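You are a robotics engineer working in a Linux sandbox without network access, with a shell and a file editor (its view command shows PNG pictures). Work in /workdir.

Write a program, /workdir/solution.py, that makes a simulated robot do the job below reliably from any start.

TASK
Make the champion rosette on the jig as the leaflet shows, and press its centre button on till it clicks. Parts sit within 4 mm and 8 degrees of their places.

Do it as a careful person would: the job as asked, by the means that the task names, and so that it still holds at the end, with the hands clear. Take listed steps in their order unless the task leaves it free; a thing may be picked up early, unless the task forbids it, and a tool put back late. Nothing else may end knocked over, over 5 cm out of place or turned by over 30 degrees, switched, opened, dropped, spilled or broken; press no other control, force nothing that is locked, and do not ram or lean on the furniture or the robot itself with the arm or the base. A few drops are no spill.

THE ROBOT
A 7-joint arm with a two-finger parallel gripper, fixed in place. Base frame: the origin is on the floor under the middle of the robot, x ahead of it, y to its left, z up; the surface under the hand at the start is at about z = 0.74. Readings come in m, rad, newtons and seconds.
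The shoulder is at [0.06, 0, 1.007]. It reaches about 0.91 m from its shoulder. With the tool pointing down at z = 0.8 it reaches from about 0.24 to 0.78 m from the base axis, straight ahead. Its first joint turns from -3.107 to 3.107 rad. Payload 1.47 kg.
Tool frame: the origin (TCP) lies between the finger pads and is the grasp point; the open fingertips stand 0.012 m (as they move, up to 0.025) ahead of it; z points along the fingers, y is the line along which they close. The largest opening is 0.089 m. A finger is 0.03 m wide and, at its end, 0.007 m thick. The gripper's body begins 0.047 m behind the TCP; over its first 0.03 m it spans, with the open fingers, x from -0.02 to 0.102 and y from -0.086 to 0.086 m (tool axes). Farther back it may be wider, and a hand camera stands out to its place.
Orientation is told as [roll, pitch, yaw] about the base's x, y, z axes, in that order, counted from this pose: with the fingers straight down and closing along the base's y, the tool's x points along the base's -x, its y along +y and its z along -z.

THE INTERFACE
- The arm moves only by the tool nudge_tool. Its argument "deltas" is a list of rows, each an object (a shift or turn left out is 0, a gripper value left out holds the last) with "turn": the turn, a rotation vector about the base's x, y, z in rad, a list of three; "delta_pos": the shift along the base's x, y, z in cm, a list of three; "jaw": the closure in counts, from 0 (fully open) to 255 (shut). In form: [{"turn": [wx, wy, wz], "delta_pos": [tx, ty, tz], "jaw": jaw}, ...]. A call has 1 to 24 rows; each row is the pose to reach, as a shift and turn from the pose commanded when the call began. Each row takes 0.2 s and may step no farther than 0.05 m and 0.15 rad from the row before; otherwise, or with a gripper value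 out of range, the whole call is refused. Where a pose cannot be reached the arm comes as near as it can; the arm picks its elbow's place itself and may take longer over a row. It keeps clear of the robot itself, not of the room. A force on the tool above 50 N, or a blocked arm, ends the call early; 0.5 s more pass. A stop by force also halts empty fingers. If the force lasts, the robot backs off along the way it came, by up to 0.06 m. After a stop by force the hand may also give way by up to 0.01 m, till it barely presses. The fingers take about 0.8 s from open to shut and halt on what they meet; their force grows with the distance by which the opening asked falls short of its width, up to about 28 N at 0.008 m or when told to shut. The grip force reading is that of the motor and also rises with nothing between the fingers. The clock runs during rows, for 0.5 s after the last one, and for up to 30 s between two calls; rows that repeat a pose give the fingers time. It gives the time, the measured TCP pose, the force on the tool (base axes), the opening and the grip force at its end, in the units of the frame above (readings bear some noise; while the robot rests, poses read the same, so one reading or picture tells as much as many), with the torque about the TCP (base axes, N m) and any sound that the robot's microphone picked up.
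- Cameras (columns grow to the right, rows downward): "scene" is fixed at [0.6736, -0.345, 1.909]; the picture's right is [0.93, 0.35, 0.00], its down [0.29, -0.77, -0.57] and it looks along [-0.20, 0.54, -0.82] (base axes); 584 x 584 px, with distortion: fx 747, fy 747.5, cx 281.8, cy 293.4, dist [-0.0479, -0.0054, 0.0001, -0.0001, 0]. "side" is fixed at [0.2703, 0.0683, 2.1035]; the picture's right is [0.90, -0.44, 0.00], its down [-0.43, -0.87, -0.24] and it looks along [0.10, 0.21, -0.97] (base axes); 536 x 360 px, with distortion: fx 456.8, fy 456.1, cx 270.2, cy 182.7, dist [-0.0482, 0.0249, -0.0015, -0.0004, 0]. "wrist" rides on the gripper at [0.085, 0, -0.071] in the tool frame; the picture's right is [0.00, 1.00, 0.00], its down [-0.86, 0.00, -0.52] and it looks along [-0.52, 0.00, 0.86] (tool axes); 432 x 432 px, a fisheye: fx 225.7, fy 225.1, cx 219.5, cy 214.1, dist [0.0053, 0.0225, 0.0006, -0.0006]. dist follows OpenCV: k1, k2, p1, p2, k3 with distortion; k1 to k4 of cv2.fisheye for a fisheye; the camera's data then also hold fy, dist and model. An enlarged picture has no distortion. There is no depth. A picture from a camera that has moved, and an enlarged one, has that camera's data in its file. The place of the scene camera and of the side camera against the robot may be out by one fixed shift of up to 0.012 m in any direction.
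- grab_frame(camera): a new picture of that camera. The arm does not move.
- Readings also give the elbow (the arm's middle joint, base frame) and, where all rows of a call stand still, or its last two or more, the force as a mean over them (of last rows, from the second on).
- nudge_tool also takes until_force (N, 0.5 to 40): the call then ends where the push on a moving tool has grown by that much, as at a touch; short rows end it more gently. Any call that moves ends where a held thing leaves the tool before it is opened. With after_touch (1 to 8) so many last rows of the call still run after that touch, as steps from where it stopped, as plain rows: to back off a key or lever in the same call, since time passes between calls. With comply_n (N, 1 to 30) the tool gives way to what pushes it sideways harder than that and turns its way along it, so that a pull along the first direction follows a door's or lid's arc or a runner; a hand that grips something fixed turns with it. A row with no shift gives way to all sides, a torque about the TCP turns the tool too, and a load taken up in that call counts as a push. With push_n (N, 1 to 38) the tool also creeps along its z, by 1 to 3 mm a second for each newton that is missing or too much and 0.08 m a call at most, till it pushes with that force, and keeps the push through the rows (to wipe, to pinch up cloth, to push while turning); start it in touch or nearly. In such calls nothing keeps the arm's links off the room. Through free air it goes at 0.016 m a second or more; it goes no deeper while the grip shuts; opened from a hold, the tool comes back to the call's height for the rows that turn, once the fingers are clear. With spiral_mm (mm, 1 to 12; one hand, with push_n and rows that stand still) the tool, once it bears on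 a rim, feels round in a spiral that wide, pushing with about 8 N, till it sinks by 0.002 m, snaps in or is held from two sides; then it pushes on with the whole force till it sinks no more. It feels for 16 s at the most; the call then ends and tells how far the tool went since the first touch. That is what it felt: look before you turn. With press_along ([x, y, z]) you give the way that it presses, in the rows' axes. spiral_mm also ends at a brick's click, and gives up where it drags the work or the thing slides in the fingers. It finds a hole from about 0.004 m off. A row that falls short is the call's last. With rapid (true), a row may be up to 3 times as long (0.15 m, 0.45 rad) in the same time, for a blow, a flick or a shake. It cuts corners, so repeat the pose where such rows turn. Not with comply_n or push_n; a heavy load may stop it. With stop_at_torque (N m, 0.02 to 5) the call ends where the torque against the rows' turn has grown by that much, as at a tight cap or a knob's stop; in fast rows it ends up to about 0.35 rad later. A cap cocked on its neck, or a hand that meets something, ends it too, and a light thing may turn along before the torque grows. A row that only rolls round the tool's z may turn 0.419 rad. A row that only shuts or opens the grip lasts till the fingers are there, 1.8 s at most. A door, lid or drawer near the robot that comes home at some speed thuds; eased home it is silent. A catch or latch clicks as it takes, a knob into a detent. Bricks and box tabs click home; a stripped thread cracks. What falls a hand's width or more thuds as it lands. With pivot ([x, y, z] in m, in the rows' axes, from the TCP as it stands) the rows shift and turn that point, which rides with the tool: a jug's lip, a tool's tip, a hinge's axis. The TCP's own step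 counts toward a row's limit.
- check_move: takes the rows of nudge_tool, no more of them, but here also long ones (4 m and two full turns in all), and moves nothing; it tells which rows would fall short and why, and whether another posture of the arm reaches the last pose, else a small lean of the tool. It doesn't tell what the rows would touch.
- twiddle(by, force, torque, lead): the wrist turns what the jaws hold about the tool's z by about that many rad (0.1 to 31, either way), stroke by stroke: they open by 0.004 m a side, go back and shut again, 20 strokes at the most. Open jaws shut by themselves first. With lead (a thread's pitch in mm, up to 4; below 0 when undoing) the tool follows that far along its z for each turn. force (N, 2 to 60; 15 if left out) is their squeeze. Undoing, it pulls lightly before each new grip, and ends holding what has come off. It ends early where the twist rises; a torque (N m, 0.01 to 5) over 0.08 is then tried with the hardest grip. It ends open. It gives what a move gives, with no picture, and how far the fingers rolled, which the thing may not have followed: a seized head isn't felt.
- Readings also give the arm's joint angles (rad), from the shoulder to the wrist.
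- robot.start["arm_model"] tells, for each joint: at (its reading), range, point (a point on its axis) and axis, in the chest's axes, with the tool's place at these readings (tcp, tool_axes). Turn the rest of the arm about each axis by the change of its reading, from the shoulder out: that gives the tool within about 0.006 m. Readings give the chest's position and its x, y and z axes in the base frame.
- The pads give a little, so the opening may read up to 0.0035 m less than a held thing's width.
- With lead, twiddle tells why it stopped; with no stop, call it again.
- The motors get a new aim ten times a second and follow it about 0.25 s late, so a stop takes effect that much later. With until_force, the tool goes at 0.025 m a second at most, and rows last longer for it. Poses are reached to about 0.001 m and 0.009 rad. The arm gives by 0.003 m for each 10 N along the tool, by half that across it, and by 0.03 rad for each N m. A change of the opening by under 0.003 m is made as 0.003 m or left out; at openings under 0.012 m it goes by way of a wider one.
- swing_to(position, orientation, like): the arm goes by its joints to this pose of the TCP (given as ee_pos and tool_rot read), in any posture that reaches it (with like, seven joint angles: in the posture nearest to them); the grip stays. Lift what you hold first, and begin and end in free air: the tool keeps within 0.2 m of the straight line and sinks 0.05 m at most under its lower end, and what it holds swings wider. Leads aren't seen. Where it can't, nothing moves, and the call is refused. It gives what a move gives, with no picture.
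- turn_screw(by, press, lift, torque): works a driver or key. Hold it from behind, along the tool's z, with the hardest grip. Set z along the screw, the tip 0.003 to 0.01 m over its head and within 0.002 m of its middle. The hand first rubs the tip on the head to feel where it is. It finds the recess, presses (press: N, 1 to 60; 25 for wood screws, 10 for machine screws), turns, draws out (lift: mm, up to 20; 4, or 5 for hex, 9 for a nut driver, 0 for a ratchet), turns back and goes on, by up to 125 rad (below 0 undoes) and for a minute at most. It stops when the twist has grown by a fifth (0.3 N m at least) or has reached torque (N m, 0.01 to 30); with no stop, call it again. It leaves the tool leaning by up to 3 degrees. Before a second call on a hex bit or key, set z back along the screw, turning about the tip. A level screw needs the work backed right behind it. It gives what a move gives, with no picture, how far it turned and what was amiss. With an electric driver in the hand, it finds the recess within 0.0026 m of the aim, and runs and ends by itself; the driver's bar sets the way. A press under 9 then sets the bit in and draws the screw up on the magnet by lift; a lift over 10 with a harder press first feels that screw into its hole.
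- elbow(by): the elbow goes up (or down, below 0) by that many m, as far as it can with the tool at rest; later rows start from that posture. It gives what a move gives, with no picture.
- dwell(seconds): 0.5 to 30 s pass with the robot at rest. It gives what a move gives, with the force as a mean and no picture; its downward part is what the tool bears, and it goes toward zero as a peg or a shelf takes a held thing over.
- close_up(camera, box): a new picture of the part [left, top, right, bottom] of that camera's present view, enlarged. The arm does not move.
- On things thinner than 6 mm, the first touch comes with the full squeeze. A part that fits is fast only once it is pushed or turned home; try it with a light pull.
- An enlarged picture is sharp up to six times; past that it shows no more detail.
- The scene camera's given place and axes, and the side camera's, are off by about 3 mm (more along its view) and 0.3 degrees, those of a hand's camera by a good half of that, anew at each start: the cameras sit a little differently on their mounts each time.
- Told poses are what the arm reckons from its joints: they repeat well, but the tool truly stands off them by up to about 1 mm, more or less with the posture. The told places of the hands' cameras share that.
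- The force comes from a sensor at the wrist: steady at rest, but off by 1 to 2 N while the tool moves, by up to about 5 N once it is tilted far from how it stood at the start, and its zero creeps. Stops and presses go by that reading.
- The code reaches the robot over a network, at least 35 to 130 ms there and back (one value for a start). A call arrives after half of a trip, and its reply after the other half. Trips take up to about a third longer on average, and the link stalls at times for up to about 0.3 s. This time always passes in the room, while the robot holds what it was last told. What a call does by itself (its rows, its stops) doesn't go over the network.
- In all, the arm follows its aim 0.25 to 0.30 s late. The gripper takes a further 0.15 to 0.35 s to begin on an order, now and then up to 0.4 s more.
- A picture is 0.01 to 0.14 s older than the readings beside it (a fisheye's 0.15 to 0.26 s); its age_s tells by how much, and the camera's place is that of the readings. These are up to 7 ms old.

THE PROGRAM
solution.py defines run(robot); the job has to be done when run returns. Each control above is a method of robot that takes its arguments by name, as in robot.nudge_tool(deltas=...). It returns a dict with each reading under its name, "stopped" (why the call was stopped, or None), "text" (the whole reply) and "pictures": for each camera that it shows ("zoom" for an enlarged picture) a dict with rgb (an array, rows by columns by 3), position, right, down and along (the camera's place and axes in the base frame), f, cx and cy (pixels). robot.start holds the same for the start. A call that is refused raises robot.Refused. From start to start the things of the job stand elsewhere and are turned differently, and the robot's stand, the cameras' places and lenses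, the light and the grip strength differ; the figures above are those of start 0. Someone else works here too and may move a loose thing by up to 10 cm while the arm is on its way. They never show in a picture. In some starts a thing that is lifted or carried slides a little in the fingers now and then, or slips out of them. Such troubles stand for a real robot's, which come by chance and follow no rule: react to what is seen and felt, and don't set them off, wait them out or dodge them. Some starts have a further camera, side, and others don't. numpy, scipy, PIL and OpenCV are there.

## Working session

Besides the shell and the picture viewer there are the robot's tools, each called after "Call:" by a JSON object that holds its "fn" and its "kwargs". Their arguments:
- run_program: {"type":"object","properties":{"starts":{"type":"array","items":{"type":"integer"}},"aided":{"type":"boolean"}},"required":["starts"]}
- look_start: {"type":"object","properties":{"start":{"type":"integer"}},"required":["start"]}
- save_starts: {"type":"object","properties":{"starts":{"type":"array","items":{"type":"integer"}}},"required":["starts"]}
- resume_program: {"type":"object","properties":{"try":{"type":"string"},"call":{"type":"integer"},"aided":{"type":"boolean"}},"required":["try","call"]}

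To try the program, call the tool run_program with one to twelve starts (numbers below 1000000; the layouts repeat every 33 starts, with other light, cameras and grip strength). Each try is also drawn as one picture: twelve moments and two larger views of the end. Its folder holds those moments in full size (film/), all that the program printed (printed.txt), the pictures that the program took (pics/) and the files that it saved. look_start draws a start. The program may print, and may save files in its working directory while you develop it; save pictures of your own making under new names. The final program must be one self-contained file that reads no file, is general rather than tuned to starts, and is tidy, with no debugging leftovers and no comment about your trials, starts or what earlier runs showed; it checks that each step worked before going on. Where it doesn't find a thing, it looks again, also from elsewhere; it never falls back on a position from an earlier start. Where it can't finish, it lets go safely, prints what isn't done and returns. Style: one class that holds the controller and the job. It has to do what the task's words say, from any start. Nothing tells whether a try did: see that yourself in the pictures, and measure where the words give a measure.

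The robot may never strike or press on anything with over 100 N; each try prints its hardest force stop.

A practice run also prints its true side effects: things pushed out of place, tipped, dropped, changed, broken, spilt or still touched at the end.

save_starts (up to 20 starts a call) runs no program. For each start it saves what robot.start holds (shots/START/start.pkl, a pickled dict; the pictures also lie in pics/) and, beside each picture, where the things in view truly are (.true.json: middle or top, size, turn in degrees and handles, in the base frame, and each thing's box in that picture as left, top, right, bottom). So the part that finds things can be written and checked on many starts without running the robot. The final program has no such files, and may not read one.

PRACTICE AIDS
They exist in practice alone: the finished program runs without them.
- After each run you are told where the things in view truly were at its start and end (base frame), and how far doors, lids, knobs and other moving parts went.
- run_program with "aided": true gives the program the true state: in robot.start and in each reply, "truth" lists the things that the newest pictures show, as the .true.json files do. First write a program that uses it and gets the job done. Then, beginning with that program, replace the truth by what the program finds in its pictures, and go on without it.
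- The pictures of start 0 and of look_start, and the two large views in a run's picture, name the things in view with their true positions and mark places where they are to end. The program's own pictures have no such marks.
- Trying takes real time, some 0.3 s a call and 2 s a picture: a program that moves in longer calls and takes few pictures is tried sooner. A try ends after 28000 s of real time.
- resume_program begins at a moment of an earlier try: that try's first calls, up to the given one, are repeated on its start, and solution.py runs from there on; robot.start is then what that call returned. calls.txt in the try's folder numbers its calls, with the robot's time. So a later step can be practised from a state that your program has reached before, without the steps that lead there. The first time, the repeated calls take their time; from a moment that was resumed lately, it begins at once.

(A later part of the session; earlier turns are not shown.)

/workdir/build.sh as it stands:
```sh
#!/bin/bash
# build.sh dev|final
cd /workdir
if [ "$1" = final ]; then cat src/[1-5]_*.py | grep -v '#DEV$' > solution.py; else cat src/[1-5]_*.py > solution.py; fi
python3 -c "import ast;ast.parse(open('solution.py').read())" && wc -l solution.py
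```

```bash
cd /workdir && sed -n 1,300p src/5_job.py
```

```text
    # ------------------------------------------------------------------ the workplace

    def go_to_lookout(self, bearing):
        """Goes well above the work, to where the wrist camera sees the table that way."""
        place = SHOULDER * [1, 1, 0] + 0.48 * self.outward(bearing) + (TABLE_Z + 0.3) * UP
        goal = self.hand(place, bearing, 0.65)
        if self.leaflet is not None:
            self.travel(goal, FULL_GAP)
        elif not self.swing(goal):
            raise RuntimeError("the arm was stopped on its way to a lookout")

    def views_around(self, bearing):
        """Yields sets of pictures: first as the arm stands, then from one lookout after another."""
        yield {camera: self.look(camera) for camera in self.fixed_cameras}
        for turn in (0.0, -0.5, 0.5, 1.0, -1.0):
            self.go_to_lookout(bearing + turn)
            yield {camera: self.look(camera) for camera in self.fixed_cameras + ["wrist"]}

    @staticmethod
    def best(matches):
        return max(matches, key=lambda match: match[0])

    def survey(self):
        """Finds the jig and the leaflet, and how far the fixed cameras are out."""
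        for views in self.views_around(self.bearing(self.tool)):
            jigs = {camera: self.spot_jig(view) for camera, view in views.items()}
            score, jig = self.best(jigs.values())
            self.log("jig", score)  #DEV
            if score < LEAST_MATCH:
                continue
            self.go_to_lookout(self.bearing(jig))
            views["wrist"] = self.look("wrist")
            score, self.jig = self.spot_jig(views["wrist"], jig[:3, 3], 0.3)
            self.log("jig wrist", score, self.six(jig, self.jig))  #DEV
            if score < LEAST_MATCH:
                continue
            for camera in self.fixed_cameras:
                shift = (self.jig - jigs[camera][1])[:3, 3]
                if np.linalg.norm(shift) < 0.04:
                    self.camera_shift[camera] += shift
                    views[camera]["camera"][:3, 3] += shift
            score, leaflet = self.best(map(self.spot_leaflet, views.values()))
            for f in map(self.spot_leaflet, views.values()): self.log("leaflet", f[0], self.six(leaflet, f[1]))  #DEV
            if score > 0.5:
                self.leaflet = leaflet
                return
        raise RuntimeError("the jig and its leaflet were not found")

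    def feel_jig(self):
        """The height of the jig's top, by a light touch of the fingertips."""
        lead = np.interp(0.015, *TIP_LEAD)
        above = self.hand(self.apply(self.jig, (-0.065, 0, lead + 0.012)), self.bearing(self.jig))
        self.travel(self.shifted(above, 0.03 * UP), gap=0.015)
        self.move(above)
        missed = self.move(self.shifted(above, -0.024 * UP), step=0.0015, rest=0, until_force=3)
        z = self.tool[2, 3] - lead
        self.move(self.shifted(above, 0.02 * UP))
        if missed:
            raise RuntimeError("the jig's top was not felt")
        return z

    def calibrate(self):
        """Sees the printed ring from several sides; solves for it and for the camera's mount."""
        self.jig[2, 3] = self.feel_jig()
        self.table_z = self.jig[2, 3] - JIG_HEIGHT
        ring = [self.round_edge(RING_OUTER_RADIUS, 0.0, "ink")]
        sights, tools, cameras = [], [], []
        for turn, lean, back, height in RING_VIEWS:
            heading = self.bearing(self.jig) + turn
            place = self.jig[:3, 3] - back * self.outward(heading) + height * UP
            self.travel(self.hand(place, heading, lean), gap=FULL_GAP)
            view = self.close_up(self.apply(self.jig, (RING_RADIUS + 0.012) * self.circle(16)))
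            tools.append(self.tool)
            cameras.append(view["camera"])
            seen, share = self.fit(view, self.jig, ring, (0.01, 0.01, 0.005, 0.005, 0.005, 0), 0.01)
            if share > 0.7:
                sights.append((view["camera"], self.trace(view, seen, ring, 0.0004)))
        if len(sights) < len(RING_VIEWS) - 2:
            raise RuntimeError("the jig's ring was not seen clearly")
        offsets = np.linalg.lstsq(np.vstack([np.hstack([t[:3, :3], np.eye(3)]) for t in tools]),
                                  np.concatenate([(c - t)[:3, 3] for t, c in zip(tools, cameras)]),
                                  rcond=None)[0]
        self.mount[:3, 3], self.camera_shift["wrist"] = offsets[:3], -offsets[3:]
        self.mount[:3, :3] = Rotation.from_matrix(
            [t[:3, :3].T @ c[:3, :3] for t, c in zip(tools, cameras)]).mean().as_matrix()

        def unpack(q):
            return (self.shifted(np.eye(4), 0.003 * q[:3], 0.004 * q[3:6]),
                    self.shifted(self.jig, (0.02 * q[6], 0.02 * q[7], 0)))

        def cost(q):
            error, jig = unpack(q)
            return np.concatenate([q] + [
                0.15 * self.misfit(self.shifted(camera, -offsets[3:]) @ error, jig, marks)
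                for camera, marks in sights])

        solution = least_squares(cost, np.zeros(8))
        self.mount_error, self.jig = unpack(solution.x)
        self.log("calib", len(sights), offsets * 1e3, self.six(np.eye(4), self.mount_error), "rms", np.std(solution.fun[8:]), "jig", self.jig[:3, 3] * 1e3)  #DEV
        points, normals = self.fan_lines()
        view = self.close_up(self.apply(self.jig, np.vstack([1.08 * points, 0.04 * self.circle(8)])))
        seen, share = self.fit(view, self.jig, ring + [dict(points=points, normals=normals,
                                                            tint="line", rough=0.3)], reach=0.002)
        self.log("fan", share, self.six(self.jig, seen), np.degrees(self.heading(seen)))  #DEV
        if share > 0.75:
            self.jig = self.pose(self.jig[:3, 3], self.heading(seen))

    # ------------------------------------------------------------------ planning grips

    def grip_pose(self, name, pose, heading, lean, ahead):
        """The tool's pose for taking a part, with heading and lean counted in the part's frame."""
        part = PARTS[name]
        inset = 0.012 * min(lean / 0.35, 1)
        along = ahead - STREAMER_MIDDLE if part["kind"] == "streamer" else 0.0
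        tips = (along, 0, part["tips"] + (FINGER_HALF_WIDTH - inset) * np.sin(lean))
        back_to_tcp = self.pose((inset, 0, -np.interp(part["width"], *TIP_LEAD)))
        return pose @ self.hand(tips, heading, lean) @ back_to_tcp

    def fingertips(self, tool, gap):
        return self.apply(tool, [(x * FINGER_HALF_WIDTH, y * (gap / 2 + FINGER_THICKNESS),
                                  np.interp(gap, *TIP_LEAD)) for x in (-1, 0, 1) for y in (-1, 1)])

    def strain(self, tool, gap):
        """How awkward it is to work at this tool pose; infinite where it can't be done."""
        raised = self.shifted(tool, LOOK_HEIGHT * UP)
        room = min(self.leaflet_clearance(tool), self.leaflet_clearance(raised))
        tips = self.fingertips(tool, gap)
        in_jig = (self.off_jig(tips) < 0.003) & (tips[:, 2] < self.jig[2, 3] - 0.004)
        if (min(self.reach_to_spare(tool), self.reach_to_spare(raised)) < 0 or room < 0.006
                or abs(self.wrist_turn(tool)) > WRIST_TURN_LIMIT or in_jig.any()):
            return np.inf
        return 0.2 * self.wrist_turn(tool) ** 2 + 60 * max(0.035 - room, 0)

    def goal_of(self, name, hold, spot=None):
        """The easiest way to set a part, held thus, in its place or else on a spot of the jig.

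        Returns the strain and the part's pose.
        """
        part = PARTS[name]
        grip = np.linalg.inv(hold)
        turns = np.radians(np.arange(-120, 121, 30)) - self.heading(grip)
        if spot is None:
            spot, turns = (0, 0, part["seat"]), [part["turn"]] if "turn" in part else turns
        goals = [self.jig @ self.pose(spot, turn) for turn in turns]
        strains = [self.strain(self.shifted(goal, max(-part["tips"], 0) * UP) @ grip, part["width"])
                   for goal in goals]
        return min(strains), goals[np.argmin(strains)]

    def plan_grip(self, name, pose, least_lean=0.0, ahead=0.0):
        """The tool's pose that takes a part most easily and lets it be set in its place."""
        part = PARTS[name]
        headings = [0.0] if part["kind"] == "streamer" else (
            np.radians(np.arange(-150, 151, 10)) + self.bearing(pose) - self.heading(pose))
        least, best = np.inf, None
        for lean in np.arange(least_lean, 1.1, 0.07):
            if 6 * lean > least:
                break
            for heading in headings:
                grip = self.grip_pose(name, pose, heading, lean, ahead)
                cost = 6 * lean + self.strain(grip, part["width"] + SPARE_GAP)
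                if cost < least:
                    cost += min(self.goal_of(name, np.linalg.inv(grip) @ pose)[0], 4)
                if cost < least:
                    least, best = cost, grip
        if best is None:
            raise RuntimeError(f"the {name} lies where the hand can't take it")
        return best

    # ------------------------------------------------------------------ finding parts

    def simplest_fit(self, view, guess, edges, least_rise):
        """The share and pose of a fit that leaves the guess's height and tilt only if it must."""
        pose, share = self.fit(view, guess, edges)
        risen, risen_share = self.fit(view, pose, edges, ANY_HEIGHT,
                                      0.001 if share > GOOD_SHARE else 0.004)
        self.log("  fit", share, self.six(guess, pose), risen_share, self.six(pose, risen)[:3])  #DEV
        if abs((risen - pose)[2, 3]) > least_rise and risen_share > min(share + 0.08, GOOD_SHARE):
            pose, share = risen, risen_share
        if share < LEAST_SHARE:
            tilted, tilted_share = self.fit(view, pose, edges, ANY_WAY, 0.004)
            self.log("  tilted", tilted_share, self.six(pose, tilted))  #DEV
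            if tilted_share > max(share + 0.25, GOOD_SHARE):
                pose, share = tilted, tilted_share - 0.1
        return share, pose

    def measure(self, name, guess, rises=(0.0,)):
        """A part's pose from a close-up, or None. It may lie higher than guess by any of rises."""
        held = name == self.held
        view = self.close_up_of(name, guess, 0.01 if held else 0.015)
        self.views[-1].update(name=name, guess=guess, held=held, truth=self.truth.get(name))  #DEV
        self.log("  measure", name, "held" * held, self.truth.get(name, ""))  #DEV
        sight = (view["camera"] - guess)[:3, 3]
        share, pose = 0.0, guess
        for rise in rises:
            start = self.shifted(guess, sight * rise / sight[2])
            seated = not held and np.linalg.norm((start - self.jig)[:2, 3]) < PLACE_SLACK
            found = self.simplest_fit(view, start, self.edges_of(name, seated, held),
                                      0.0013 if held else 0.002)
            if found[0] > share + 0.08:
                share, pose = found
            if share > GOOD_SHARE:
                break
        if PARTS[name]["kind"] == "button":
            pose, match = self.upright(view, pose)
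            share = min(share, match)
        return pose if share > LEAST_SHARE else None

    def inspect(self, name, guess):
        """Goes over a place where a part may lie and measures it; None if it isn't near."""
        for _ in range(3):
            above = self.plan_grip(name, self.shifted(guess, 0.02 * UP))
            self.travel(self.shifted(above, (LOOK_HEIGHT - 0.02) * UP),
                        max(PARTS[name]["width"] + SPARE_GAP, 0.04))
            expected = guess[:3, 3]
            score, guess = self.spot_part(self.look("wrist"), name, expected, 0.15)
            self.log(" near", score, (guess[:3, 3] - expected) * 1e3)  #DEV
            if score < LEAST_MATCH / 2:
                break
            if np.linalg.norm(guess[:3, 3] - expected) < 0.03:
                levels = self.table_z + np.array([0.0, 0.008, JIG_HEIGHT, 0.026, 0.036, 0.044])
                return self.measure(name, guess, [0.0] + [z for z in levels - guess[2, 3] if z])
        return None

    def locate(self, name, last_seen):
        """Finds a part, first where it was last seen, and measures it from just above."""
        if last_seen is not None:
            pose = self.measure(name, last_seen)
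            if pose is None:
                score, guess = self.spot_part(self.look("wrist"), name, last_seen[:3, 3], 0.15)
                self.log(name, "below", score)  #DEV
                pose = self.inspect(name, guess) if score > LEAST_MATCH else None
            if pose is not None:
                return pose
        for views in self.views_around(self.bearing(self.jig)):
            score, guess = self.best(self.spot_part(view, name, self.jig[:3, 3], 0.7)
                                     for view in views.values())
            self.log(name, "spotted", score, guess[:3, 3] * 1e3)  #DEV
            try:
                pose = self.inspect(name, guess) if score > LEAST_MATCH else None
            except RuntimeError as setback:
                print(f"Looking again: {setback}.")
                continue
            if pose is not None:
                return pose
        raise RuntimeError(f"the {name} was not found lying right side up and within reach")

    def in_place(self, name, pose):
        part = PARTS[name]
        local = np.linalg.inv(self.jig) @ pose
        askew = abs(self.wrap(self.heading(local) - part.get("turn", self.heading(local))))
        self.log(" PLACE", name, self.six(self.jig @ self.pose((0, 0, part["seat"]), part.get("turn", 0)), pose))  #DEV
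        if max(np.linalg.norm(local[:2, 3]), abs(local[2, 3] - part["seat"])) > PLACE_SLACK:
            return False
        if part["kind"] == "streamer":
            return askew < FAN_ANGLE
        return askew < TILT_SLACK and local[2, 2] > np.cos(TILT_SLACK)

    # ------------------------------------------------------------------ handling parts

    def gripping(self):
        return self.reply["grasp_force"] > 1.0

    def carried(self):
        return self.tool @ self.hold

    def tool_for(self, pose, z):
        """The tool's pose that brings the held part to the pose, but at the height z."""
        return self.shifted(pose, (z - pose[2, 3]) * UP) @ np.linalg.inv(self.hold)

    def check_hold(self):
        """Sees anew how the part sits in the fingers."""
        pose = self.measure(self.held, self.carried())
        if pose is not None:
            self.hold = np.linalg.inv(self.tool) @ pose
        if not self.gripping():
            raise RuntimeError(f"the {self.held} is not in the fingers")

    def reach_down(self, grip, gap):
        """Comes down to a grip with the fingers open. Returns how far short a touch stopped it."""
        self.rise_to(grip[2, 3] + LOOK_HEIGHT - 0.02)
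        self.travel(self.shifted(grip, LOOK_HEIGHT * UP), gap)
        if self.move(self.shifted(grip, 0.011 * UP), step=0.005, rest=0, until_force=4):
            self.move(grip, step=0.001, until_force=2)
        return (self.tool - grip)[2, 3]

    def take(self, name, pose, ahead):
        """Grips a part. A streamer that lies flat is caught with the corners of the fingertips."""
        part = PARTS[name]
        streamer = part["kind"] == "streamer"
        middle = self.apply(pose, (-STREAMER_MIDDLE, 0, 0))
        ground = self.jig[2, 3] if self.off_jig(middle) < 0.03 else self.table_z
        short = np.inf
        if not streamer or middle[2] > ground + 0.006:
            short = self.reach_down(self.plan_grip(name, pose, 0.0, ahead), part["width"] + SPARE_GAP)
        if streamer and short > 0.004:
            grip = self.plan_grip(name, pose @ self.pose((0, 0, -part["tips"])), 0.35, ahead)
            short = self.reach_down(self.shifted(grip, -0.006 * UP), part["width"] + 0.006)
            self.log(" flat")  #DEV
        if short > 0.009:
            raise RuntimeError(f"the fingers met something above the {name}")
```

```bash
cd /workdir && sed -n 300,570p src/5_job.py; cat my/drop_s.py; cat my/p.sh my/sub.py my/resume.py
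```

```text
            raise RuntimeError(f"the fingers met something above the {name}")
        self.set_gap(part["width"] - part["squeeze"])
        self.log(" take gap", self.gap * 1e3, self.reply["grasp_force"], self.reply["wrist_force"], "lean", np.degrees(np.arccos(-self.tool[2, 2])), "turn", np.degrees(self.wrist_turn(self.tool)), "short", short * 1e3, "ahead", ahead)  #DEV
        self.held, self.hold, self.source = name, np.linalg.inv(self.tool) @ pose, pose
        self.check_hold()

    def carry_over(self, pose):
        """Lifts the held part clear of the post and brings it over the pose."""
        part = PARTS[self.held]
        height = max(self.jig[2, 3] + CARRY_HEIGHT + max(-part["tips"], 0), pose[2, 3] + 0.01)
        self.rise_to(self.aim[2, 3] + height - self.carried()[2, 3], step=0.01)
        if not self.gripping():
            raise RuntimeError(f"the {self.held} did not come up with the hand")
        rim = self.apply(self.hold, part["radius"] * self.circle(8))
        self.travel(self.tool_for(pose, height),
                    balls=np.vstack([HAND_BALLS, np.column_stack([rim, np.full(8, 0.005)])]))

    def tap(self, pose, depth):
        """Lets the held part down lightly from just over the pose. True if it sank by depth."""
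        self.move(self.tool_for(pose, pose[2, 3] + 0.003), step=0.003, until_force=3)
        # The arm lands on whole millimetres; a slight tilt of the hand makes up the rest.
        off = np.clip((pose - self.carried())[:3, 3], -0.0006, 0.0006)
        tilt = np.cross(UP, off) / min((self.carried() - self.tool)[2, 3], -0.025)
        trimmed = self.shifted(self.tool_for(pose, pose[2, 3]), 0, tilt) @ self.hold
        self.move(self.tool_for(trimmed, pose[2, 3] + 0.002), rest=0)
        self.move(self.tool_for(trimmed, pose[2, 3] - depth), step=0.001, until_force=2)
        self.log("  tap", self.held, self.six(self.pose(pose[:3, 3], self.heading(self.tool)), self.carried())[:3], self.reply["wrist_force"], bool(self.reply["stopped"]), np.degrees(tilt))  #DEV
        return self.carried()[2, 3] < pose[2, 3] - 0.6 * depth

    def start_on(self, pose):
        """Starts the held part on what lies under the pose, feeling round for the way."""
        part = PARTS[self.held]
        entry = self.jig[2, 3] + part["entry"]
        depth = min(0.005, part["entry"] - part["seat"] - 0.0005)
        pose = self.shifted(pose, (entry - pose[2, 3]) * UP)
        self.check_hold()
        self.move(self.tool_for(pose, entry + 0.004), step=0.003, until_force=3)
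        for offset in FEEL_ROUND:
            self.check_hold()
            aside = self.apply(self.pose((0, 0, 0), self.heading(self.aim)), offset)
            if self.tap(self.shifted(pose, aside), depth):
                # A part that met a rim may have given way in the fingers instead.
                self.check_hold()
                if self.carried()[2, 3] < entry - 0.0015:
                    self.log("  STARTED", self.held, FEEL_ROUND.index(offset))  #DEV
                    return
            self.move(self.shifted(self.aim, (entry + 0.003 - self.carried()[2, 3]) * UP), rest=0)
        raise RuntimeError(f"the {self.held} would not go on")

    def lower_to(self, pose):
        """Lowers the held part till it, or a fingertip, is down."""
        tips = self.fingertips(self.tool_for(pose, pose[2, 3]), self.gap)[:, 2].min()
        z = pose[2, 3] + max(pose[2, 3] + 0.001 - tips, -0.0005)
        self.move(self.tool_for(pose, z), step=0.0015, until_force=3)
        self.log("  lowered", self.six(pose, self.carried()), self.reply["wrist_force"], bool(self.reply["stopped"]))  #DEV

    def put_on(self):
        """Sets the held part in its place; if it is held awkwardly, down on the jig instead."""
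        strain, goal = self.goal_of(self.held, self.hold)
        if np.isfinite(strain):
            below = [self.jig, *self.placed.values()][-1]
            start = self.shifted(goal, (below - goal)[:3, 3] * [1, 1, 0])
            self.carry_over(start)
            self.start_on(start)
        else:
            strain, goal = self.goal_of(self.held, self.hold, FREE_SPOT)
            self.log("RELAY", strain)  #DEV
            if PARTS[self.held]["kind"] != "button" or np.isinf(strain):
                raise RuntimeError(f"the {self.held} can't be placed as it is held")
            self.carry_over(goal)
            self.check_hold()
        self.lower_to(goal)
        self.release()
        return goal

    def release(self):
        self.held = None
        self.set_gap(self.gap + 2 * SPARE_GAP)
        self.rise_to(min(self.aim[2, 3] + LOOK_HEIGHT, self.jig[2, 3] + 0.1))

    def let_go(self):
        """Lays a held part back where it was taken, then lifts the open hand clear."""
        try:
            if self.held and self.gripping():
                self.carry_over(self.source)
                self.lower_to(self.source)
        except RuntimeError:
            if self.gripping():
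                self.lower_to(self.shifted(self.carried(), (TABLE_Z - self.carried()[2, 3]) * UP))
        self.release()

    # ------------------------------------------------------------------ the job

    def way_clear(self, pose):
        """The shift that frees a streamer that leans on something or lies hard by the jig."""
        if abs(pose[2, 1]) > 0.25:
            return -0.03 * np.sign(pose[2, 1]) * self.outward(self.heading(pose) + np.pi / 2)
        middle = self.apply(pose, (-STREAMER_MIDDLE, 0, 0))
        if middle[2] < self.jig[2, 3] - 0.003 and self.off_jig(middle) < 0.036:
            shifts = [0.025 * way * self.jig[:3, axis] for axis in (0, 1) for way in (-1, 1)]
            return max(shifts, key=lambda shift: self.off_jig(middle + shift))
        return None

    def slide_clear(self, pose, shift):
        """Draws a streamer aside under the fingertips."""
        self.touch(self.apply(pose, (-STREAMER_MIDDLE, 0, 0)) + 0.2 * shift, self.heading(pose))
        self.move(self.shifted(self.aim, shift), step=0.0015, push_n=3)
        self.log(" SLID", shift * 1e3, self.reply["wrist_force"])  #DEV
        self.rise_to(self.jig[2, 3] + 0.07)
        self.set_gap(0.05)
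        return self.pose((*(pose[:2, 3] + shift[:2]), self.table_z), self.heading(pose))

    def check_stack(self):
        """Measures the uppermost placed part anew, in case it has been pushed."""
        for name in list(self.placed)[-1:]:
            self.travel(self.hand(self.apply(self.jig, (-0.01, 0, 0.09)), self.bearing(self.jig)), 0.05)
            pose = self.measure(name, self.placed[name])
            if pose is not None and self.in_place(name, pose):
                self.placed[name] = pose

    def assemble(self, name):
        """Brings one part to its place, beginning again wherever a step fails."""
        pose = self.locate(name, None)
        for attempt in range(ATTEMPTS):
            shift = self.way_clear(pose) if PARTS[name]["kind"] == "streamer" else None
            try:
                if shift is None:
                    self.take(name, pose, STREAMER_GRIPS[attempt])
                    last_seen = self.put_on()
                else:
                    last_seen = self.slide_clear(pose, shift)
            except RuntimeError as setback:
                print(f"Trying the {name} again: {setback}.")
                self.log("SETBACK", name, setback)  #DEV
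                last_seen = self.carried() if self.held and not self.gripping() else pose
                self.let_go()
            pose = self.locate(name, last_seen)
            if self.in_place(name, pose) or self.clicked:
                self.placed[name] = pose
                return
            self.check_stack()
        raise RuntimeError(f"the {name} could not be brought to its place")

    def tail_errors(self):
        """How far each streamer is turned out of its place, seen from over the tails."""
        heading = self.heading(self.jig)
        self.travel(self.hand(self.apply(self.jig, (-0.18, 0, 0.1)), heading), FULL_GAP)
        angles = np.radians(np.arange(-48, 48, 0.1))
        radii = STREAMER_TAIL + np.linspace(-0.015, 0.015, 15)[:, None, None]
        band = self.jig[:3, 3] + 0.002 * UP - radii * self.outward(heading + angles)
        tints = self.tints(self.colours(self.look("wrist"), band))
        errors = {}
        for name, part in PARTS.items():
            if part["kind"] == "streamer":
                cover = gaussian_filter1d(tints[part["tint"]].mean(0), 50, mode="constant")
                if cover.max() < 0.15:
                    raise RuntimeError(f"the tail of the {name} is not to be seen")
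                errors[name] = angles[cover.argmax()] - part["turn"]
                self.log(" TAIL", name, cover.max(), np.degrees(errors[name]))  #DEV
        return errors

    def touch(self, point, heading):
        """Comes down lightly on a point with the fingers nearly shut."""
        tool = self.hand(point + TIP_LEAD[1][0] * UP, heading)
        self.travel(self.shifted(tool, (self.jig[2, 3] + 0.08 - tool[2, 3]) * UP), 0.004)
        if (self.move(self.shifted(tool, 0.006 * UP), step=0.005, until_force=3)
                and self.move(self.shifted(tool, -0.012 * UP), step=0.001, until_force=3)):
            raise RuntimeError("the fingertips felt nothing where they came down")

    def align_streamers(self, slack):
        """Slides tails back onto their outlines, under the fingertips. Returns the errors left."""
        errors = self.tail_errors()
        for _ in range(ATTEMPTS):
            if "blue frill" in self.placed:
                # Under the frills, the streamers turn together.
                name, excess = "blue streamer", (max(errors.values()) + min(errors.values())) / 2
            else:
                name, excess = max(errors.items(), key=lambda item: abs(item[1]))
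            if abs(excess) < slack:
                break
            streamer = self.jig @ self.pose((0, 0, 0), PARTS[name]["turn"] + errors[name])
            self.touch(self.apply(streamer, (-STREAMER_TAIL, 0, 0.002)), self.heading(streamer))
            tool = np.linalg.inv(streamer) @ self.shifted(self.aim, -0.0015 * UP)
            turns = np.linspace(0, -0.8 * excess, int(abs(excess) / 0.015) + 3)
            self.follow([streamer @ self.pose((0, 0, 0), turn) @ tool for turn in (0, *turns)])
            self.log(" DRAG", name, np.degrees(excess), self.reply["wrist_force"])  #DEV
            self.rise_to(self.jig[2, 3] + 0.08)
            self.check_stack()
            errors = self.tail_errors()
        return errors

    def push(self, spot, force):
        """Pushes straight down on a spot, making up for the arm's straying under the load."""
        felt = np.array(self.reply["wrist_force"])
        stray = ARM_STRAY * (force - felt[2]) * self.outward(self.bearing(self.tool))
        aside = (spot - self.tool[:3, 3] + 0.5 * ARM_GIVE * felt) * [1, 1, 0] - stray
        self.follow([self.shifted(self.aim, aside)] * 4, push_n=force)
        self.log("  press", force, (self.tool[:3, 3] - spot) * 1e3, self.reply["wrist_force"], self.reply["stopped"], aside * 1e3)  #DEV
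        return not self.reply["stopped"]

    def press_button(self):
        """Presses on the button, harder and harder, till it clicks."""
        button = self.placed["centre button"]
        face = self.apply(button, PARTS["centre button"]["top"] * UP)
        heading = min(self.bearing(button) + np.radians(np.arange(-120, 121, 30)),
                      key=lambda h: self.strain(self.hand(face + TIP_LEAD[1][0] * UP, h), 0.0))
        self.touch(face, heading)
        spot = self.tool[:3, 3]
        for force in PRESS_FORCES:
            if not self.push(spot, force) or self.clicked:
                break
        for force in range(force - 6, 1, -6):
            if self.reply["stopped"] or not self.push(spot, force):
                break
        self.rise_to(self.jig[2, 3] + 0.1, step=0.01)
        self.set_gap(0.06)

    def faults(self):
        """Looks the finished rosette over, straightens its tails and says what is amiss."""
        found = [] if self.clicked else ["the centre button has not clicked"]
        button = self.measure("centre button", self.placed["centre button"])
        if button is None or not self.in_place("centre button", button):
            found.append("the centre button is not seen to sit true")
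        return found + [f"the {name} is {np.degrees(abs(error)):.0f} degrees off its outline"
                        for name, error in self.align_streamers(0.6 * TAIL_SLACK).items()
                        if abs(error) > TAIL_SLACK]

    def build(self):
        """Goes through the leaflet's steps and returns what is amiss at the end."""
        self.survey()
        self.calibrate()
        for name, part in PARTS.items():
            self.assemble(name)
            if name == "blue streamer" or part["kind"] == "frill":
                self.align_streamers(0.4 * TAIL_SLACK)
        for _ in range(3):
            if not self.clicked:
                self.press_button()
        return self.faults()

    def make(self):
        """Does the job, leaves the hand clear of it and reports."""
        try:
            faults = self.build()
        except (RuntimeError, self.robot.Refused) as problem:
            __import__("traceback").print_exc()  #DEV
            faults = [str(problem)] + [f"the {name} is not on" for name in PARTS
                                       if name not in self.placed]
            faults += [] if self.clicked else ["the centre button is not pressed home"]
        try:
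            if self.leaflet is not None:
                self.let_go()
                self.go_to_lookout(self.bearing(self.jig))
        except (RuntimeError, self.robot.Refused) as problem:
            faults.append(f"the hand could not withdraw ({problem})")
        print("Not done: " + "; ".join(faults) + "." if faults else "The rosette is finished.")


def run(robot):
    maker = RosetteMaker(robot)  #DEV
    try: return maker.make()  #DEV
    finally: maker.dump()  #DEV
    RosetteMaker(robot).make()


def run(robot):
    m = RosetteMaker(robot)
    rng = np.random.default_rng(int(abs(m.tool[0, 3]) * 1e4) + int(m.wrist_view["rgb"].sum()) % 1000)
    todo = {n for n in PARTS if "streamer" in n}
    for n in list(PARTS)[4:7]: PARTS.pop(n)
    def build():
        m.survey(); m.calibrate()
        for n in list(PARTS)[:4]: m.assemble(n)
        print(np.degrees(list(m.align_streamers(0.4 * TAIL_SLACK).values())).round(1))
        return []
    m.build = build
    carry = m.carry_over
    def carry_over(pose):
        name = m.held
        if name not in todo:
            return carry(pose)
        todo.remove(name)
        share = rng.uniform(0.1, 1.0)
        src = m.carried()
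        spot = m.shifted(src, share * (pose - src)[:3, 3], share * m.turn_between(src, pose))
        carry(spot)
        m.log("DROP", name, share, m.six(m.jig, m.carried()))
        print("DROP", name, round(share, 2), m.reply["t"])
        m.set_gap(m.gap + 0.012)
        raise RuntimeError("test drop")
    m.carry_over = carry_over
    try: m.make()
    finally:
        del m.carry_over, m.build
        m.dump()
#!/bin/bash
f=/workdir/runs/$1/log.txt; [ -f $f ] || f=/workdir/runs/$1/printed.txt
cat $f | sed "s/{'centre': //g; s/'yaw': //g; s/'tilt': //g; s/'foot_top_z': //g; s/  */ /g" | cut -c1-${2:-200}
def sub(path, old, new):
    s=open(path).read(); assert s.count(old)==1,(path,old[:50],s.count(old)); open(path,'w').write(s.replace(old,new))
def between(path, a, b, new):
    s=open(path).read(); i=s.index(a); j=s.index(b,i); open(path,'w').write(s[:i]+new+s[j:])
# resume.py run exp.py : solution.py = dev build + saved state + experiment (def exp(m))
import sys,pickle,base64,os
os.system('/workdir/build.sh dev')
st=open(f'/workdir/runs/{sys.argv[1]}/state.pkl','rb').read()
open('/workdir/solution.py','a').write(f'''

def run(robot):
    import pickle, base64
    m = RosetteMaker.__new__(RosetteMaker)
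    m.__dict__.update(pickle.loads(base64.b64decode({base64.b64encode(st)!r})))
    m.wrist_view["rgb"] = np.zeros((m.size, m.size, 3), np.float32)
    m.robot, m.views, m.truth = robot, [], {{}}
    m.note(robot.dwell(seconds=0.5)); m.aim = m.tool
    try: exp(m)
    finally: m.dump()

'''+open(sys.argv[2]).read())
```

```bash
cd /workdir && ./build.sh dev
```

```text
1264 solution.py
```

Call:
{"fn": "run_program", "kwargs": {"starts": [116,122,200,201,202,203,204,205,206,207,208,209], "aided": true}}

```text
start 116: the program ran to its end; ended at 335 s after 250 calls; force stops 0; side effects: none; picture: runs/017_start116/film.png
truly, at the start (base frame, m): backing disc middle [0.251, 0.641, 0.755], turned -23.0 degrees; red streamer middle [0.049, 0.539, 0.753], turned -74.0 degrees; yellow streamer middle [0.034, 0.592, 0.753], turned -74.0 degrees; blue streamer middle [0.064, 0.486, 0.753], turned -74.0 degrees; blue frill middle [0.459, 0.367, 0.749], turned 130.0 degrees; red frill middle [0.342, 0.21, 0.748], turned -65.0 degrees; yellow frill middle [0.576, 0.213, 0.746], turned 3.0 degrees; centre button middle [0.517, 0.135, 0.747], turned -55.0 degrees; streamer rest middle [0.043, 0.538, 0.746], turned -74.0 degrees
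truly, at the end (base frame, m): backing disc middle [0.325, 0.467, 0.768], turned -30.0 degrees; red streamer middle [0.262, 0.438, 0.757], turned -65.0 degrees; yellow streamer middle [0.295, 0.404, 0.758], turned -25.0 degrees; blue streamer middle [0.276, 0.418, 0.759], turned -45.0 degrees; blue frill middle [0.325, 0.467, 0.769], turned 170.0 degrees; red frill middle [0.325, 0.466, 0.771], turned -32.0 degrees; yellow frill middle [0.325, 0.467, 0.773], turned 55.0 degrees; centre button middle [0.421, 0.354, 0.747], turned 96.0 degrees; rosette leaflet middle [0.439, 0.731, 0.873], turned -56.0 degrees; streamer rest middle [0.043, 0.538, 0.746], turned -74.0 degrees
Trying the backing disc again: stopped in row 7: the held thing left the tool; the commanded pose is now the measured one.
Trying the blue frill again: the blue frill is not in the fingers.
Trying the centre button again: stopped in row 11: the held thing left the tool; the commanded pose is now the measured one.
Traceback (most recent call last):
  File "solution.py", line 1245, in make
    faults = self.build()
  File "solution.py", line 1234, in build
    self.assemble(name)
    ~~~~~~~~~~~~~^^^^^^
  File "solution.py", line 1138, in assemble
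    pose = self.locate(name, last_seen)
  File "solution.py", line 947, in locate
    raise RuntimeError(f"the {name} was not found lying right side up and within reach")
RuntimeError: the centre button was not found lying right side up and within reach
Not done: the centre button was not found lying right side up and within reach; the centre button is not on; the centre button is not pressed home.

start 122: the program ran to its end; ended at 325 s after 239 calls; force stops 0; side effects: none; picture: runs/017_start122/film.png
truly, at the start (base frame, m): backing disc middle [0.301, 0.233, 0.755], turned -33.0 degrees; red streamer middle [0.186, 0.469, 0.753], turned -25.0 degrees; yellow streamer middle [0.136, 0.493, 0.753], turned -25.0 degrees; blue streamer middle [0.235, 0.446, 0.753], turned -25.0 degrees; blue frill middle [0.575, 0.208, 0.749], turned -135.0 degrees; red frill middle [0.616, 0.047, 0.748], turned -63.0 degrees; yellow frill middle [0.797, 0.21, 0.746], turned -31.0 degrees; centre button middle [0.727, 0.08, 0.747], turned -139.0 degrees; streamer rest middle [0.183, 0.464, 0.746], turned -25.0 degrees; rosette leaflet middle [0.632, 0.563, 0.873], turned -35.0 degrees
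truly, at the end (base frame, m): red streamer middle [0.44, 0.33, 0.757], turned -64.0 degrees; yellow streamer middle [0.474, 0.298, 0.758], turned -24.0 degrees; blue streamer middle [0.454, 0.31, 0.759], turned -44.0 degrees; blue frill middle [0.502, 0.36, 0.769], turned -111.0 degrees; red frill middle [0.502, 0.36, 0.771], turned -22.0 degrees; yellow frill middle [0.502, 0.36, 0.773], turned -7.0 degrees; centre button middle [0.502, 0.36, 0.779], turned -45.0 degrees; rosette leaflet middle [0.632, 0.563, 0.873], turned -35.0 degrees; streamer rest middle [0.183, 0.464, 0.746], turned -26.0 degrees
The rosette is finished.

start 200: the program ran to its end; ended at 359 s after 249 calls; force stops 0; side effects: none; picture: runs/017_start200/film.png
truly, at the start (base frame, m): backing disc middle [0.039, 0.615, 0.755], turned -170.0 degrees; red streamer middle [0.26, 0.612, 0.753], turned -48.0 degrees; yellow streamer middle [0.223, 0.653, 0.753], turned -48.0 degrees; blue streamer middle [0.296, 0.571, 0.753], turned -48.0 degrees; blue frill middle [0.73, 0.327, 0.749], turned -73.0 degrees; red frill middle [0.515, 0.266, 0.748], turned -50.0 degrees; yellow frill middle [0.583, 0.103, 0.746], turned 28.0 degrees; centre button middle [0.675, 0.158, 0.747], turned 98.0 degrees; streamer rest middle [0.255, 0.608, 0.746], turned -48.0 degrees
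truly, at the end (base frame, m): red streamer middle [0.404, 0.437, 0.757], turned -64.0 degrees; yellow streamer middle [0.438, 0.404, 0.758], turned -25.0 degrees; blue streamer middle [0.418, 0.418, 0.759], turned -45.0 degrees; blue frill middle [0.467, 0.467, 0.769], turned -54.0 degrees; red frill middle [0.467, 0.467, 0.771], turned -34.0 degrees; yellow frill middle [0.467, 0.467, 0.773], turned 60.0 degrees; centre button middle [0.467, 0.467, 0.779], turned -45.0 degrees; streamer rest middle [0.255, 0.608, 0.746], turned -48.0 degrees; rosette leaflet middle [0.571, 0.676, 0.873], turned -35.0 degrees
Trying the yellow frill again: the yellow frill is not in the fingers.
The rosette is finished.

start 201: the program ran to its end; ended at 336 s after 239 calls; force stops 0; side effects: none; picture: runs/017_start201/film.png
truly, at the start (base frame, m): backing disc middle [0.295, 0.634, 0.755], turned -139.0 degrees; red streamer middle [0.135, 0.45, 0.753], turned -63.0 degrees; yellow streamer middle [0.11, 0.499, 0.753], turned -63.0 degrees; blue streamer middle [0.16, 0.401, 0.753], turned -63.0 degrees; blue frill middle [0.546, 0.293, 0.749], turned 93.0 degrees; red frill middle [0.413, 0.17, 0.748], turned 170.0 degrees; yellow frill middle [0.582, 0.097, 0.746], turned 148.0 degrees; centre button middle [0.694, 0.253, 0.747], turned -12.0 degrees
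truly, at the end (base frame, m): red streamer middle [0.333, 0.367, 0.757], turned -66.0 degrees; yellow streamer middle [0.367, 0.333, 0.758], turned -26.0 degrees; blue streamer middle [0.347, 0.348, 0.759], turned -45.0 degrees; blue frill middle [0.396, 0.396, 0.769], turned 106.0 degrees; red frill middle [0.397, 0.396, 0.771], turned -172.0 degrees; yellow frill middle [0.397, 0.396, 0.773], turned -178.0 degrees; centre button middle [0.396, 0.396, 0.779], turned -45.0 degrees; rosette leaflet middle [0.578, 0.597, 0.873], turned -51.0 degrees; streamer rest middle [0.129, 0.447, 0.746], turned -63.0 degrees
The rosette is finished.

start 202: the program ran to its end; ended at 342 s after 241 calls; force stops 0; side effects: none; picture: runs/017_start202/film.png
truly, at the start (base frame, m): backing disc middle [0.081, 0.382, 0.755], turned 49.0 degrees; red streamer middle [0.136, 0.552, 0.753], turned -22.0 degrees; yellow streamer middle [0.085, 0.572, 0.753], turned -22.0 degrees; blue streamer middle [0.187, 0.532, 0.753], turned -22.0 degrees; blue frill middle [0.499, 0.302, 0.749], turned -51.0 degrees; red frill middle [0.348, 0.17, 0.748], turned -174.0 degrees; yellow frill middle [0.532, 0.097, 0.746], turned -83.0 degrees; centre button middle [0.626, 0.261, 0.747], turned -51.0 degrees; streamer rest middle [0.134, 0.547, 0.746], turned -22.0 degrees; rosette leaflet middle [0.582, 0.581, 0.873], turned -32.0 degrees
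truly, at the end (base frame, m): red streamer middle [0.297, 0.403, 0.757], turned -65.0 degrees; yellow streamer middle [0.33, 0.369, 0.758], turned -26.0 degrees; blue streamer middle [0.311, 0.383, 0.759], turned -46.0 degrees; blue frill middle [0.36, 0.432, 0.769], turned -41.0 degrees; red frill middle [0.36, 0.432, 0.771], turned -161.0 degrees; yellow frill middle [0.36, 0.432, 0.773], turned -51.0 degrees; centre button middle [0.36, 0.432, 0.779], turned -45.0 degrees; rosette leaflet middle [0.582, 0.581, 0.873], turned -32.0 degrees; streamer rest middle [0.134, 0.547, 0.746], turned -22.0 degrees
The rosette is finished.

start 203: the program ran to its end; ended at 336 s after 240 calls; force stops 0; side effects: none; picture: runs/017_start203/film.png
truly, at the start (base frame, m): backing disc middle [0.362, 0.779, 0.755], turned -98.0 degrees; red streamer middle [0.209, 0.595, 0.753], turned -72.0 degrees; yellow streamer middle [0.192, 0.647, 0.753], turned -72.0 degrees; blue streamer middle [0.226, 0.543, 0.753], turned -72.0 degrees; blue frill middle [0.596, 0.439, 0.749], turned 134.0 degrees; red frill middle [0.467, 0.299, 0.748], turned -151.0 degrees; yellow frill middle [0.569, 0.223, 0.746], turned 173.0 degrees; centre button middle [0.692, 0.292, 0.747], turned 97.0 degrees; streamer rest middle [0.204, 0.593, 0.746], turned -72.0 degrees
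truly, at the end (base frame, m): red streamer middle [0.404, 0.509, 0.757], turned -65.0 degrees; yellow streamer middle [0.437, 0.475, 0.758], turned -25.0 degrees; blue streamer middle [0.417, 0.489, 0.759], turned -45.0 degrees; blue frill middle [0.467, 0.538, 0.769], turned 120.0 degrees; red frill middle [0.468, 0.538, 0.771], turned -142.0 degrees; yellow frill middle [0.467, 0.537, 0.773], turned -166.0 degrees; centre button middle [0.466, 0.537, 0.779], turned -45.0 degrees; streamer rest middle [0.203, 0.593, 0.746], turned -72.0 degrees
The rosette is finished.

start 204: the program ran to its end; ended at 341 s after 253 calls; force stops 0; side effects: none; picture: runs/017_start204/film.png
truly, at the start (base frame, m): backing disc middle [0.222, 0.651, 0.755], turned 113.0 degrees; red streamer middle [0.024, 0.574, 0.753], turned -64.0 degrees; yellow streamer middle [-0.001, 0.623, 0.753], turned -64.0 degrees; blue streamer middle [0.048, 0.524, 0.753], turned -64.0 degrees; blue frill middle [0.626, 0.388, 0.749], turned -139.0 degrees; red frill middle [0.329, 0.206, 0.748], turned 39.0 degrees; yellow frill middle [0.412, 0.299, 0.746], turned 171.0 degrees; centre button middle [0.554, 0.188, 0.747], turned -118.0 degrees; streamer rest middle [0.018, 0.571, 0.746], turned -64.0 degrees
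truly, at the end (base frame, m): red streamer middle [0.263, 0.439, 0.757], turned -66.0 degrees; yellow streamer middle [0.297, 0.404, 0.758], turned -25.0 degrees; blue streamer middle [0.275, 0.419, 0.759], turned -47.0 degrees; blue frill middle [0.326, 0.467, 0.769], turned -92.0 degrees; red frill middle [0.326, 0.468, 0.771], turned 81.0 degrees; yellow frill middle [0.326, 0.468, 0.773], turned -154.0 degrees; centre button middle [0.326, 0.467, 0.779], turned -44.0 degrees; rosette leaflet middle [0.454, 0.726, 0.873], turned -41.0 degrees; streamer rest middle [0.018, 0.571, 0.746], turned -64.0 degrees
Trying the blue frill again: the blue frill is not in the fingers.
The rosette is finished.

start 205: the program ran to its end; ended at 337 s after 242 calls; force stops 0; side effects: none; picture: runs/017_start205/film.png
truly, at the start (base frame, m): backing disc middle [0.07, 0.737, 0.755], turned -66.0 degrees; red streamer middle [0.19, 0.606, 0.753], turned -56.0 degrees; yellow streamer middle [0.159, 0.652, 0.753], turned -56.0 degrees; blue streamer middle [0.22, 0.56, 0.753], turned -56.0 degrees; blue frill middle [0.626, 0.422, 0.749], turned -153.0 degrees; red frill middle [0.723, 0.246, 0.748], turned 43.0 degrees; yellow frill middle [0.526, 0.315, 0.746], turned 66.0 degrees; centre button middle [0.446, 0.2, 0.747], turned 38.0 degrees; streamer rest middle [0.185, 0.603, 0.746], turned -56.0 degrees
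truly, at the end (base frame, m): red streamer middle [0.369, 0.472, 0.757], turned -64.0 degrees; yellow streamer middle [0.403, 0.439, 0.758], turned -24.0 degrees; blue streamer middle [0.383, 0.452, 0.759], turned -44.0 degrees; blue frill middle [0.431, 0.502, 0.769], turned -142.0 degrees; red frill middle [0.431, 0.502, 0.771], turned 68.0 degrees; yellow frill middle [0.431, 0.502, 0.773], turned 76.0 degrees; centre button middle [0.431, 0.502, 0.779], turned -45.0 degrees; streamer rest middle [0.185, 0.603, 0.746], turned -56.0 degrees
The rosette is finished.

start 206: the program ran to its end; ended at 338 s after 237 calls; force stops 0; side effects: none; picture: runs/017_start206/film.png
truly, at the start (base frame, m): backing disc middle [0.105, 0.446, 0.755], turned -33.0 degrees; red streamer middle [0.202, 0.644, 0.753], turned -24.0 degrees; yellow streamer middle [0.152, 0.666, 0.753], turned -24.0 degrees; blue streamer middle [0.252, 0.622, 0.753], turned -24.0 degrees; blue frill middle [0.567, 0.326, 0.749], turned -75.0 degrees; red frill middle [0.391, 0.203, 0.748], turned -26.0 degrees; yellow frill middle [0.56, 0.081, 0.746], turned 180.0 degrees; centre button middle [0.599, 0.178, 0.747], turned 109.0 degrees; streamer rest middle [0.199, 0.639, 0.746], turned -24.0 degrees
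truly, at the end (base frame, m): red streamer middle [0.335, 0.437, 0.757], turned -64.0 degrees; yellow streamer middle [0.368, 0.404, 0.758], turned -25.0 degrees; blue streamer middle [0.348, 0.417, 0.759], turned -45.0 degrees; blue frill middle [0.397, 0.467, 0.769], turned -63.0 degrees; red frill middle [0.398, 0.467, 0.771], turned -14.0 degrees; yellow frill middle [0.398, 0.466, 0.773], turned -146.0 degrees; centre button middle [0.397, 0.467, 0.779], turned -45.0 degrees; rosette leaflet middle [0.614, 0.607, 0.873], turned -52.0 degrees; streamer rest middle [0.199, 0.639, 0.746], turned -24.0 degrees
The rosette is finished.

start 207: the program ran to its end; ended at 333 s after 236 calls; force stops 0; side effects: none; picture: runs/017_start207/film.png
truly, at the start (base frame, m): backing disc middle [0.343, 0.622, 0.755], turned 11.0 degrees; red streamer middle [0.176, 0.576, 0.753], turned -47.0 degrees; yellow streamer middle [0.139, 0.617, 0.753], turned -47.0 degrees; blue streamer middle [0.214, 0.536, 0.753], turned -47.0 degrees; blue frill middle [0.659, 0.334, 0.749], turned -45.0 degrees; red frill middle [0.471, 0.175, 0.748], turned -148.0 degrees; yellow frill middle [0.61, 0.082, 0.746], turned 74.0 degrees; centre button middle [0.756, 0.26, 0.747], turned -32.0 degrees
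truly, at the end (base frame, m): red streamer middle [0.404, 0.436, 0.757], turned -64.0 degrees; yellow streamer middle [0.438, 0.404, 0.758], turned -24.0 degrees; blue streamer middle [0.418, 0.417, 0.759], turned -44.0 degrees; blue frill middle [0.467, 0.467, 0.769], turned -29.0 degrees; red frill middle [0.467, 0.467, 0.771], turned -126.0 degrees; yellow frill middle [0.467, 0.467, 0.773], turned 111.0 degrees; centre button middle [0.466, 0.467, 0.779], turned -45.0 degrees; streamer rest middle [0.172, 0.572, 0.746], turned -47.0 degrees
The rosette is finished.

start 208: the program ran to its end; ended at 317 s after 234 calls; force stops 0; side effects: none; picture: runs/017_start208/film.png
truly, at the start (base frame, m): backing disc middle [0.392, 0.656, 0.755], turned 23.0 degrees; red streamer middle [0.216, 0.647, 0.753], turned -59.0 degrees; yellow streamer middle [0.187, 0.694, 0.753], turned -59.0 degrees; blue streamer middle [0.244, 0.6, 0.753], turned -59.0 degrees; blue frill middle [0.646, 0.355, 0.749], turned 70.0 degrees; red frill middle [0.558, 0.227, 0.748], turned 131.0 degrees; yellow frill middle [0.595, 0.104, 0.746], turned -146.0 degrees; centre button middle [0.786, 0.215, 0.747], turned 160.0 degrees; streamer rest middle [0.211, 0.644, 0.746], turned -59.0 degrees
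truly, at the end (base frame, m): red streamer middle [0.405, 0.436, 0.757], turned -65.0 degrees; yellow streamer middle [0.438, 0.404, 0.758], turned -25.0 degrees; blue streamer middle [0.419, 0.417, 0.759], turned -45.0 degrees; blue frill middle [0.467, 0.467, 0.769], turned 83.0 degrees; red frill middle [0.467, 0.467, 0.771], turned 152.0 degrees; yellow frill middle [0.467, 0.467, 0.773], turned -112.0 degrees; centre button middle [0.467, 0.466, 0.779], turned -44.0 degrees; streamer rest middle [0.211, 0.644, 0.746], turned -59.0 degrees
The rosette is finished.

start 209: the program ran to its end; ended at 322 s after 244 calls; force stops 0; side effects: none; picture: runs/017_start209/film.png
truly, at the start (base frame, m): backing disc middle [0.344, 0.615, 0.755], turned 41.0 degrees; red streamer middle [0.185, 0.54, 0.753], turned -33.0 degrees; yellow streamer middle [0.139, 0.57, 0.753], turned -33.0 degrees; blue streamer middle [0.231, 0.51, 0.753], turned -33.0 degrees; blue frill middle [0.615, 0.31, 0.749], turned -100.0 degrees; red frill middle [0.447, 0.235, 0.748], turned -168.0 degrees; yellow frill middle [0.813, 0.197, 0.746], turned 123.0 degrees; centre button middle [0.622, 0.131, 0.747], turned 149.0 degrees; streamer rest middle [0.182, 0.536, 0.746], turned -33.0 degrees
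truly, at the end (base frame, m): red streamer middle [0.404, 0.436, 0.757], turned -64.0 degrees; yellow streamer middle [0.438, 0.403, 0.758], turned -24.0 degrees; blue streamer middle [0.418, 0.417, 0.759], turned -44.0 degrees; blue frill middle [0.467, 0.467, 0.769], turned -83.0 degrees; red frill middle [0.467, 0.467, 0.771], turned -154.0 degrees; yellow frill middle [0.466, 0.466, 0.773], turned 157.0 degrees; centre button middle [0.466, 0.467, 0.779], turned -44.0 degrees; streamer rest middle [0.182, 0.536, 0.746], turned -33.0 degrees
The rosette is finished.
```

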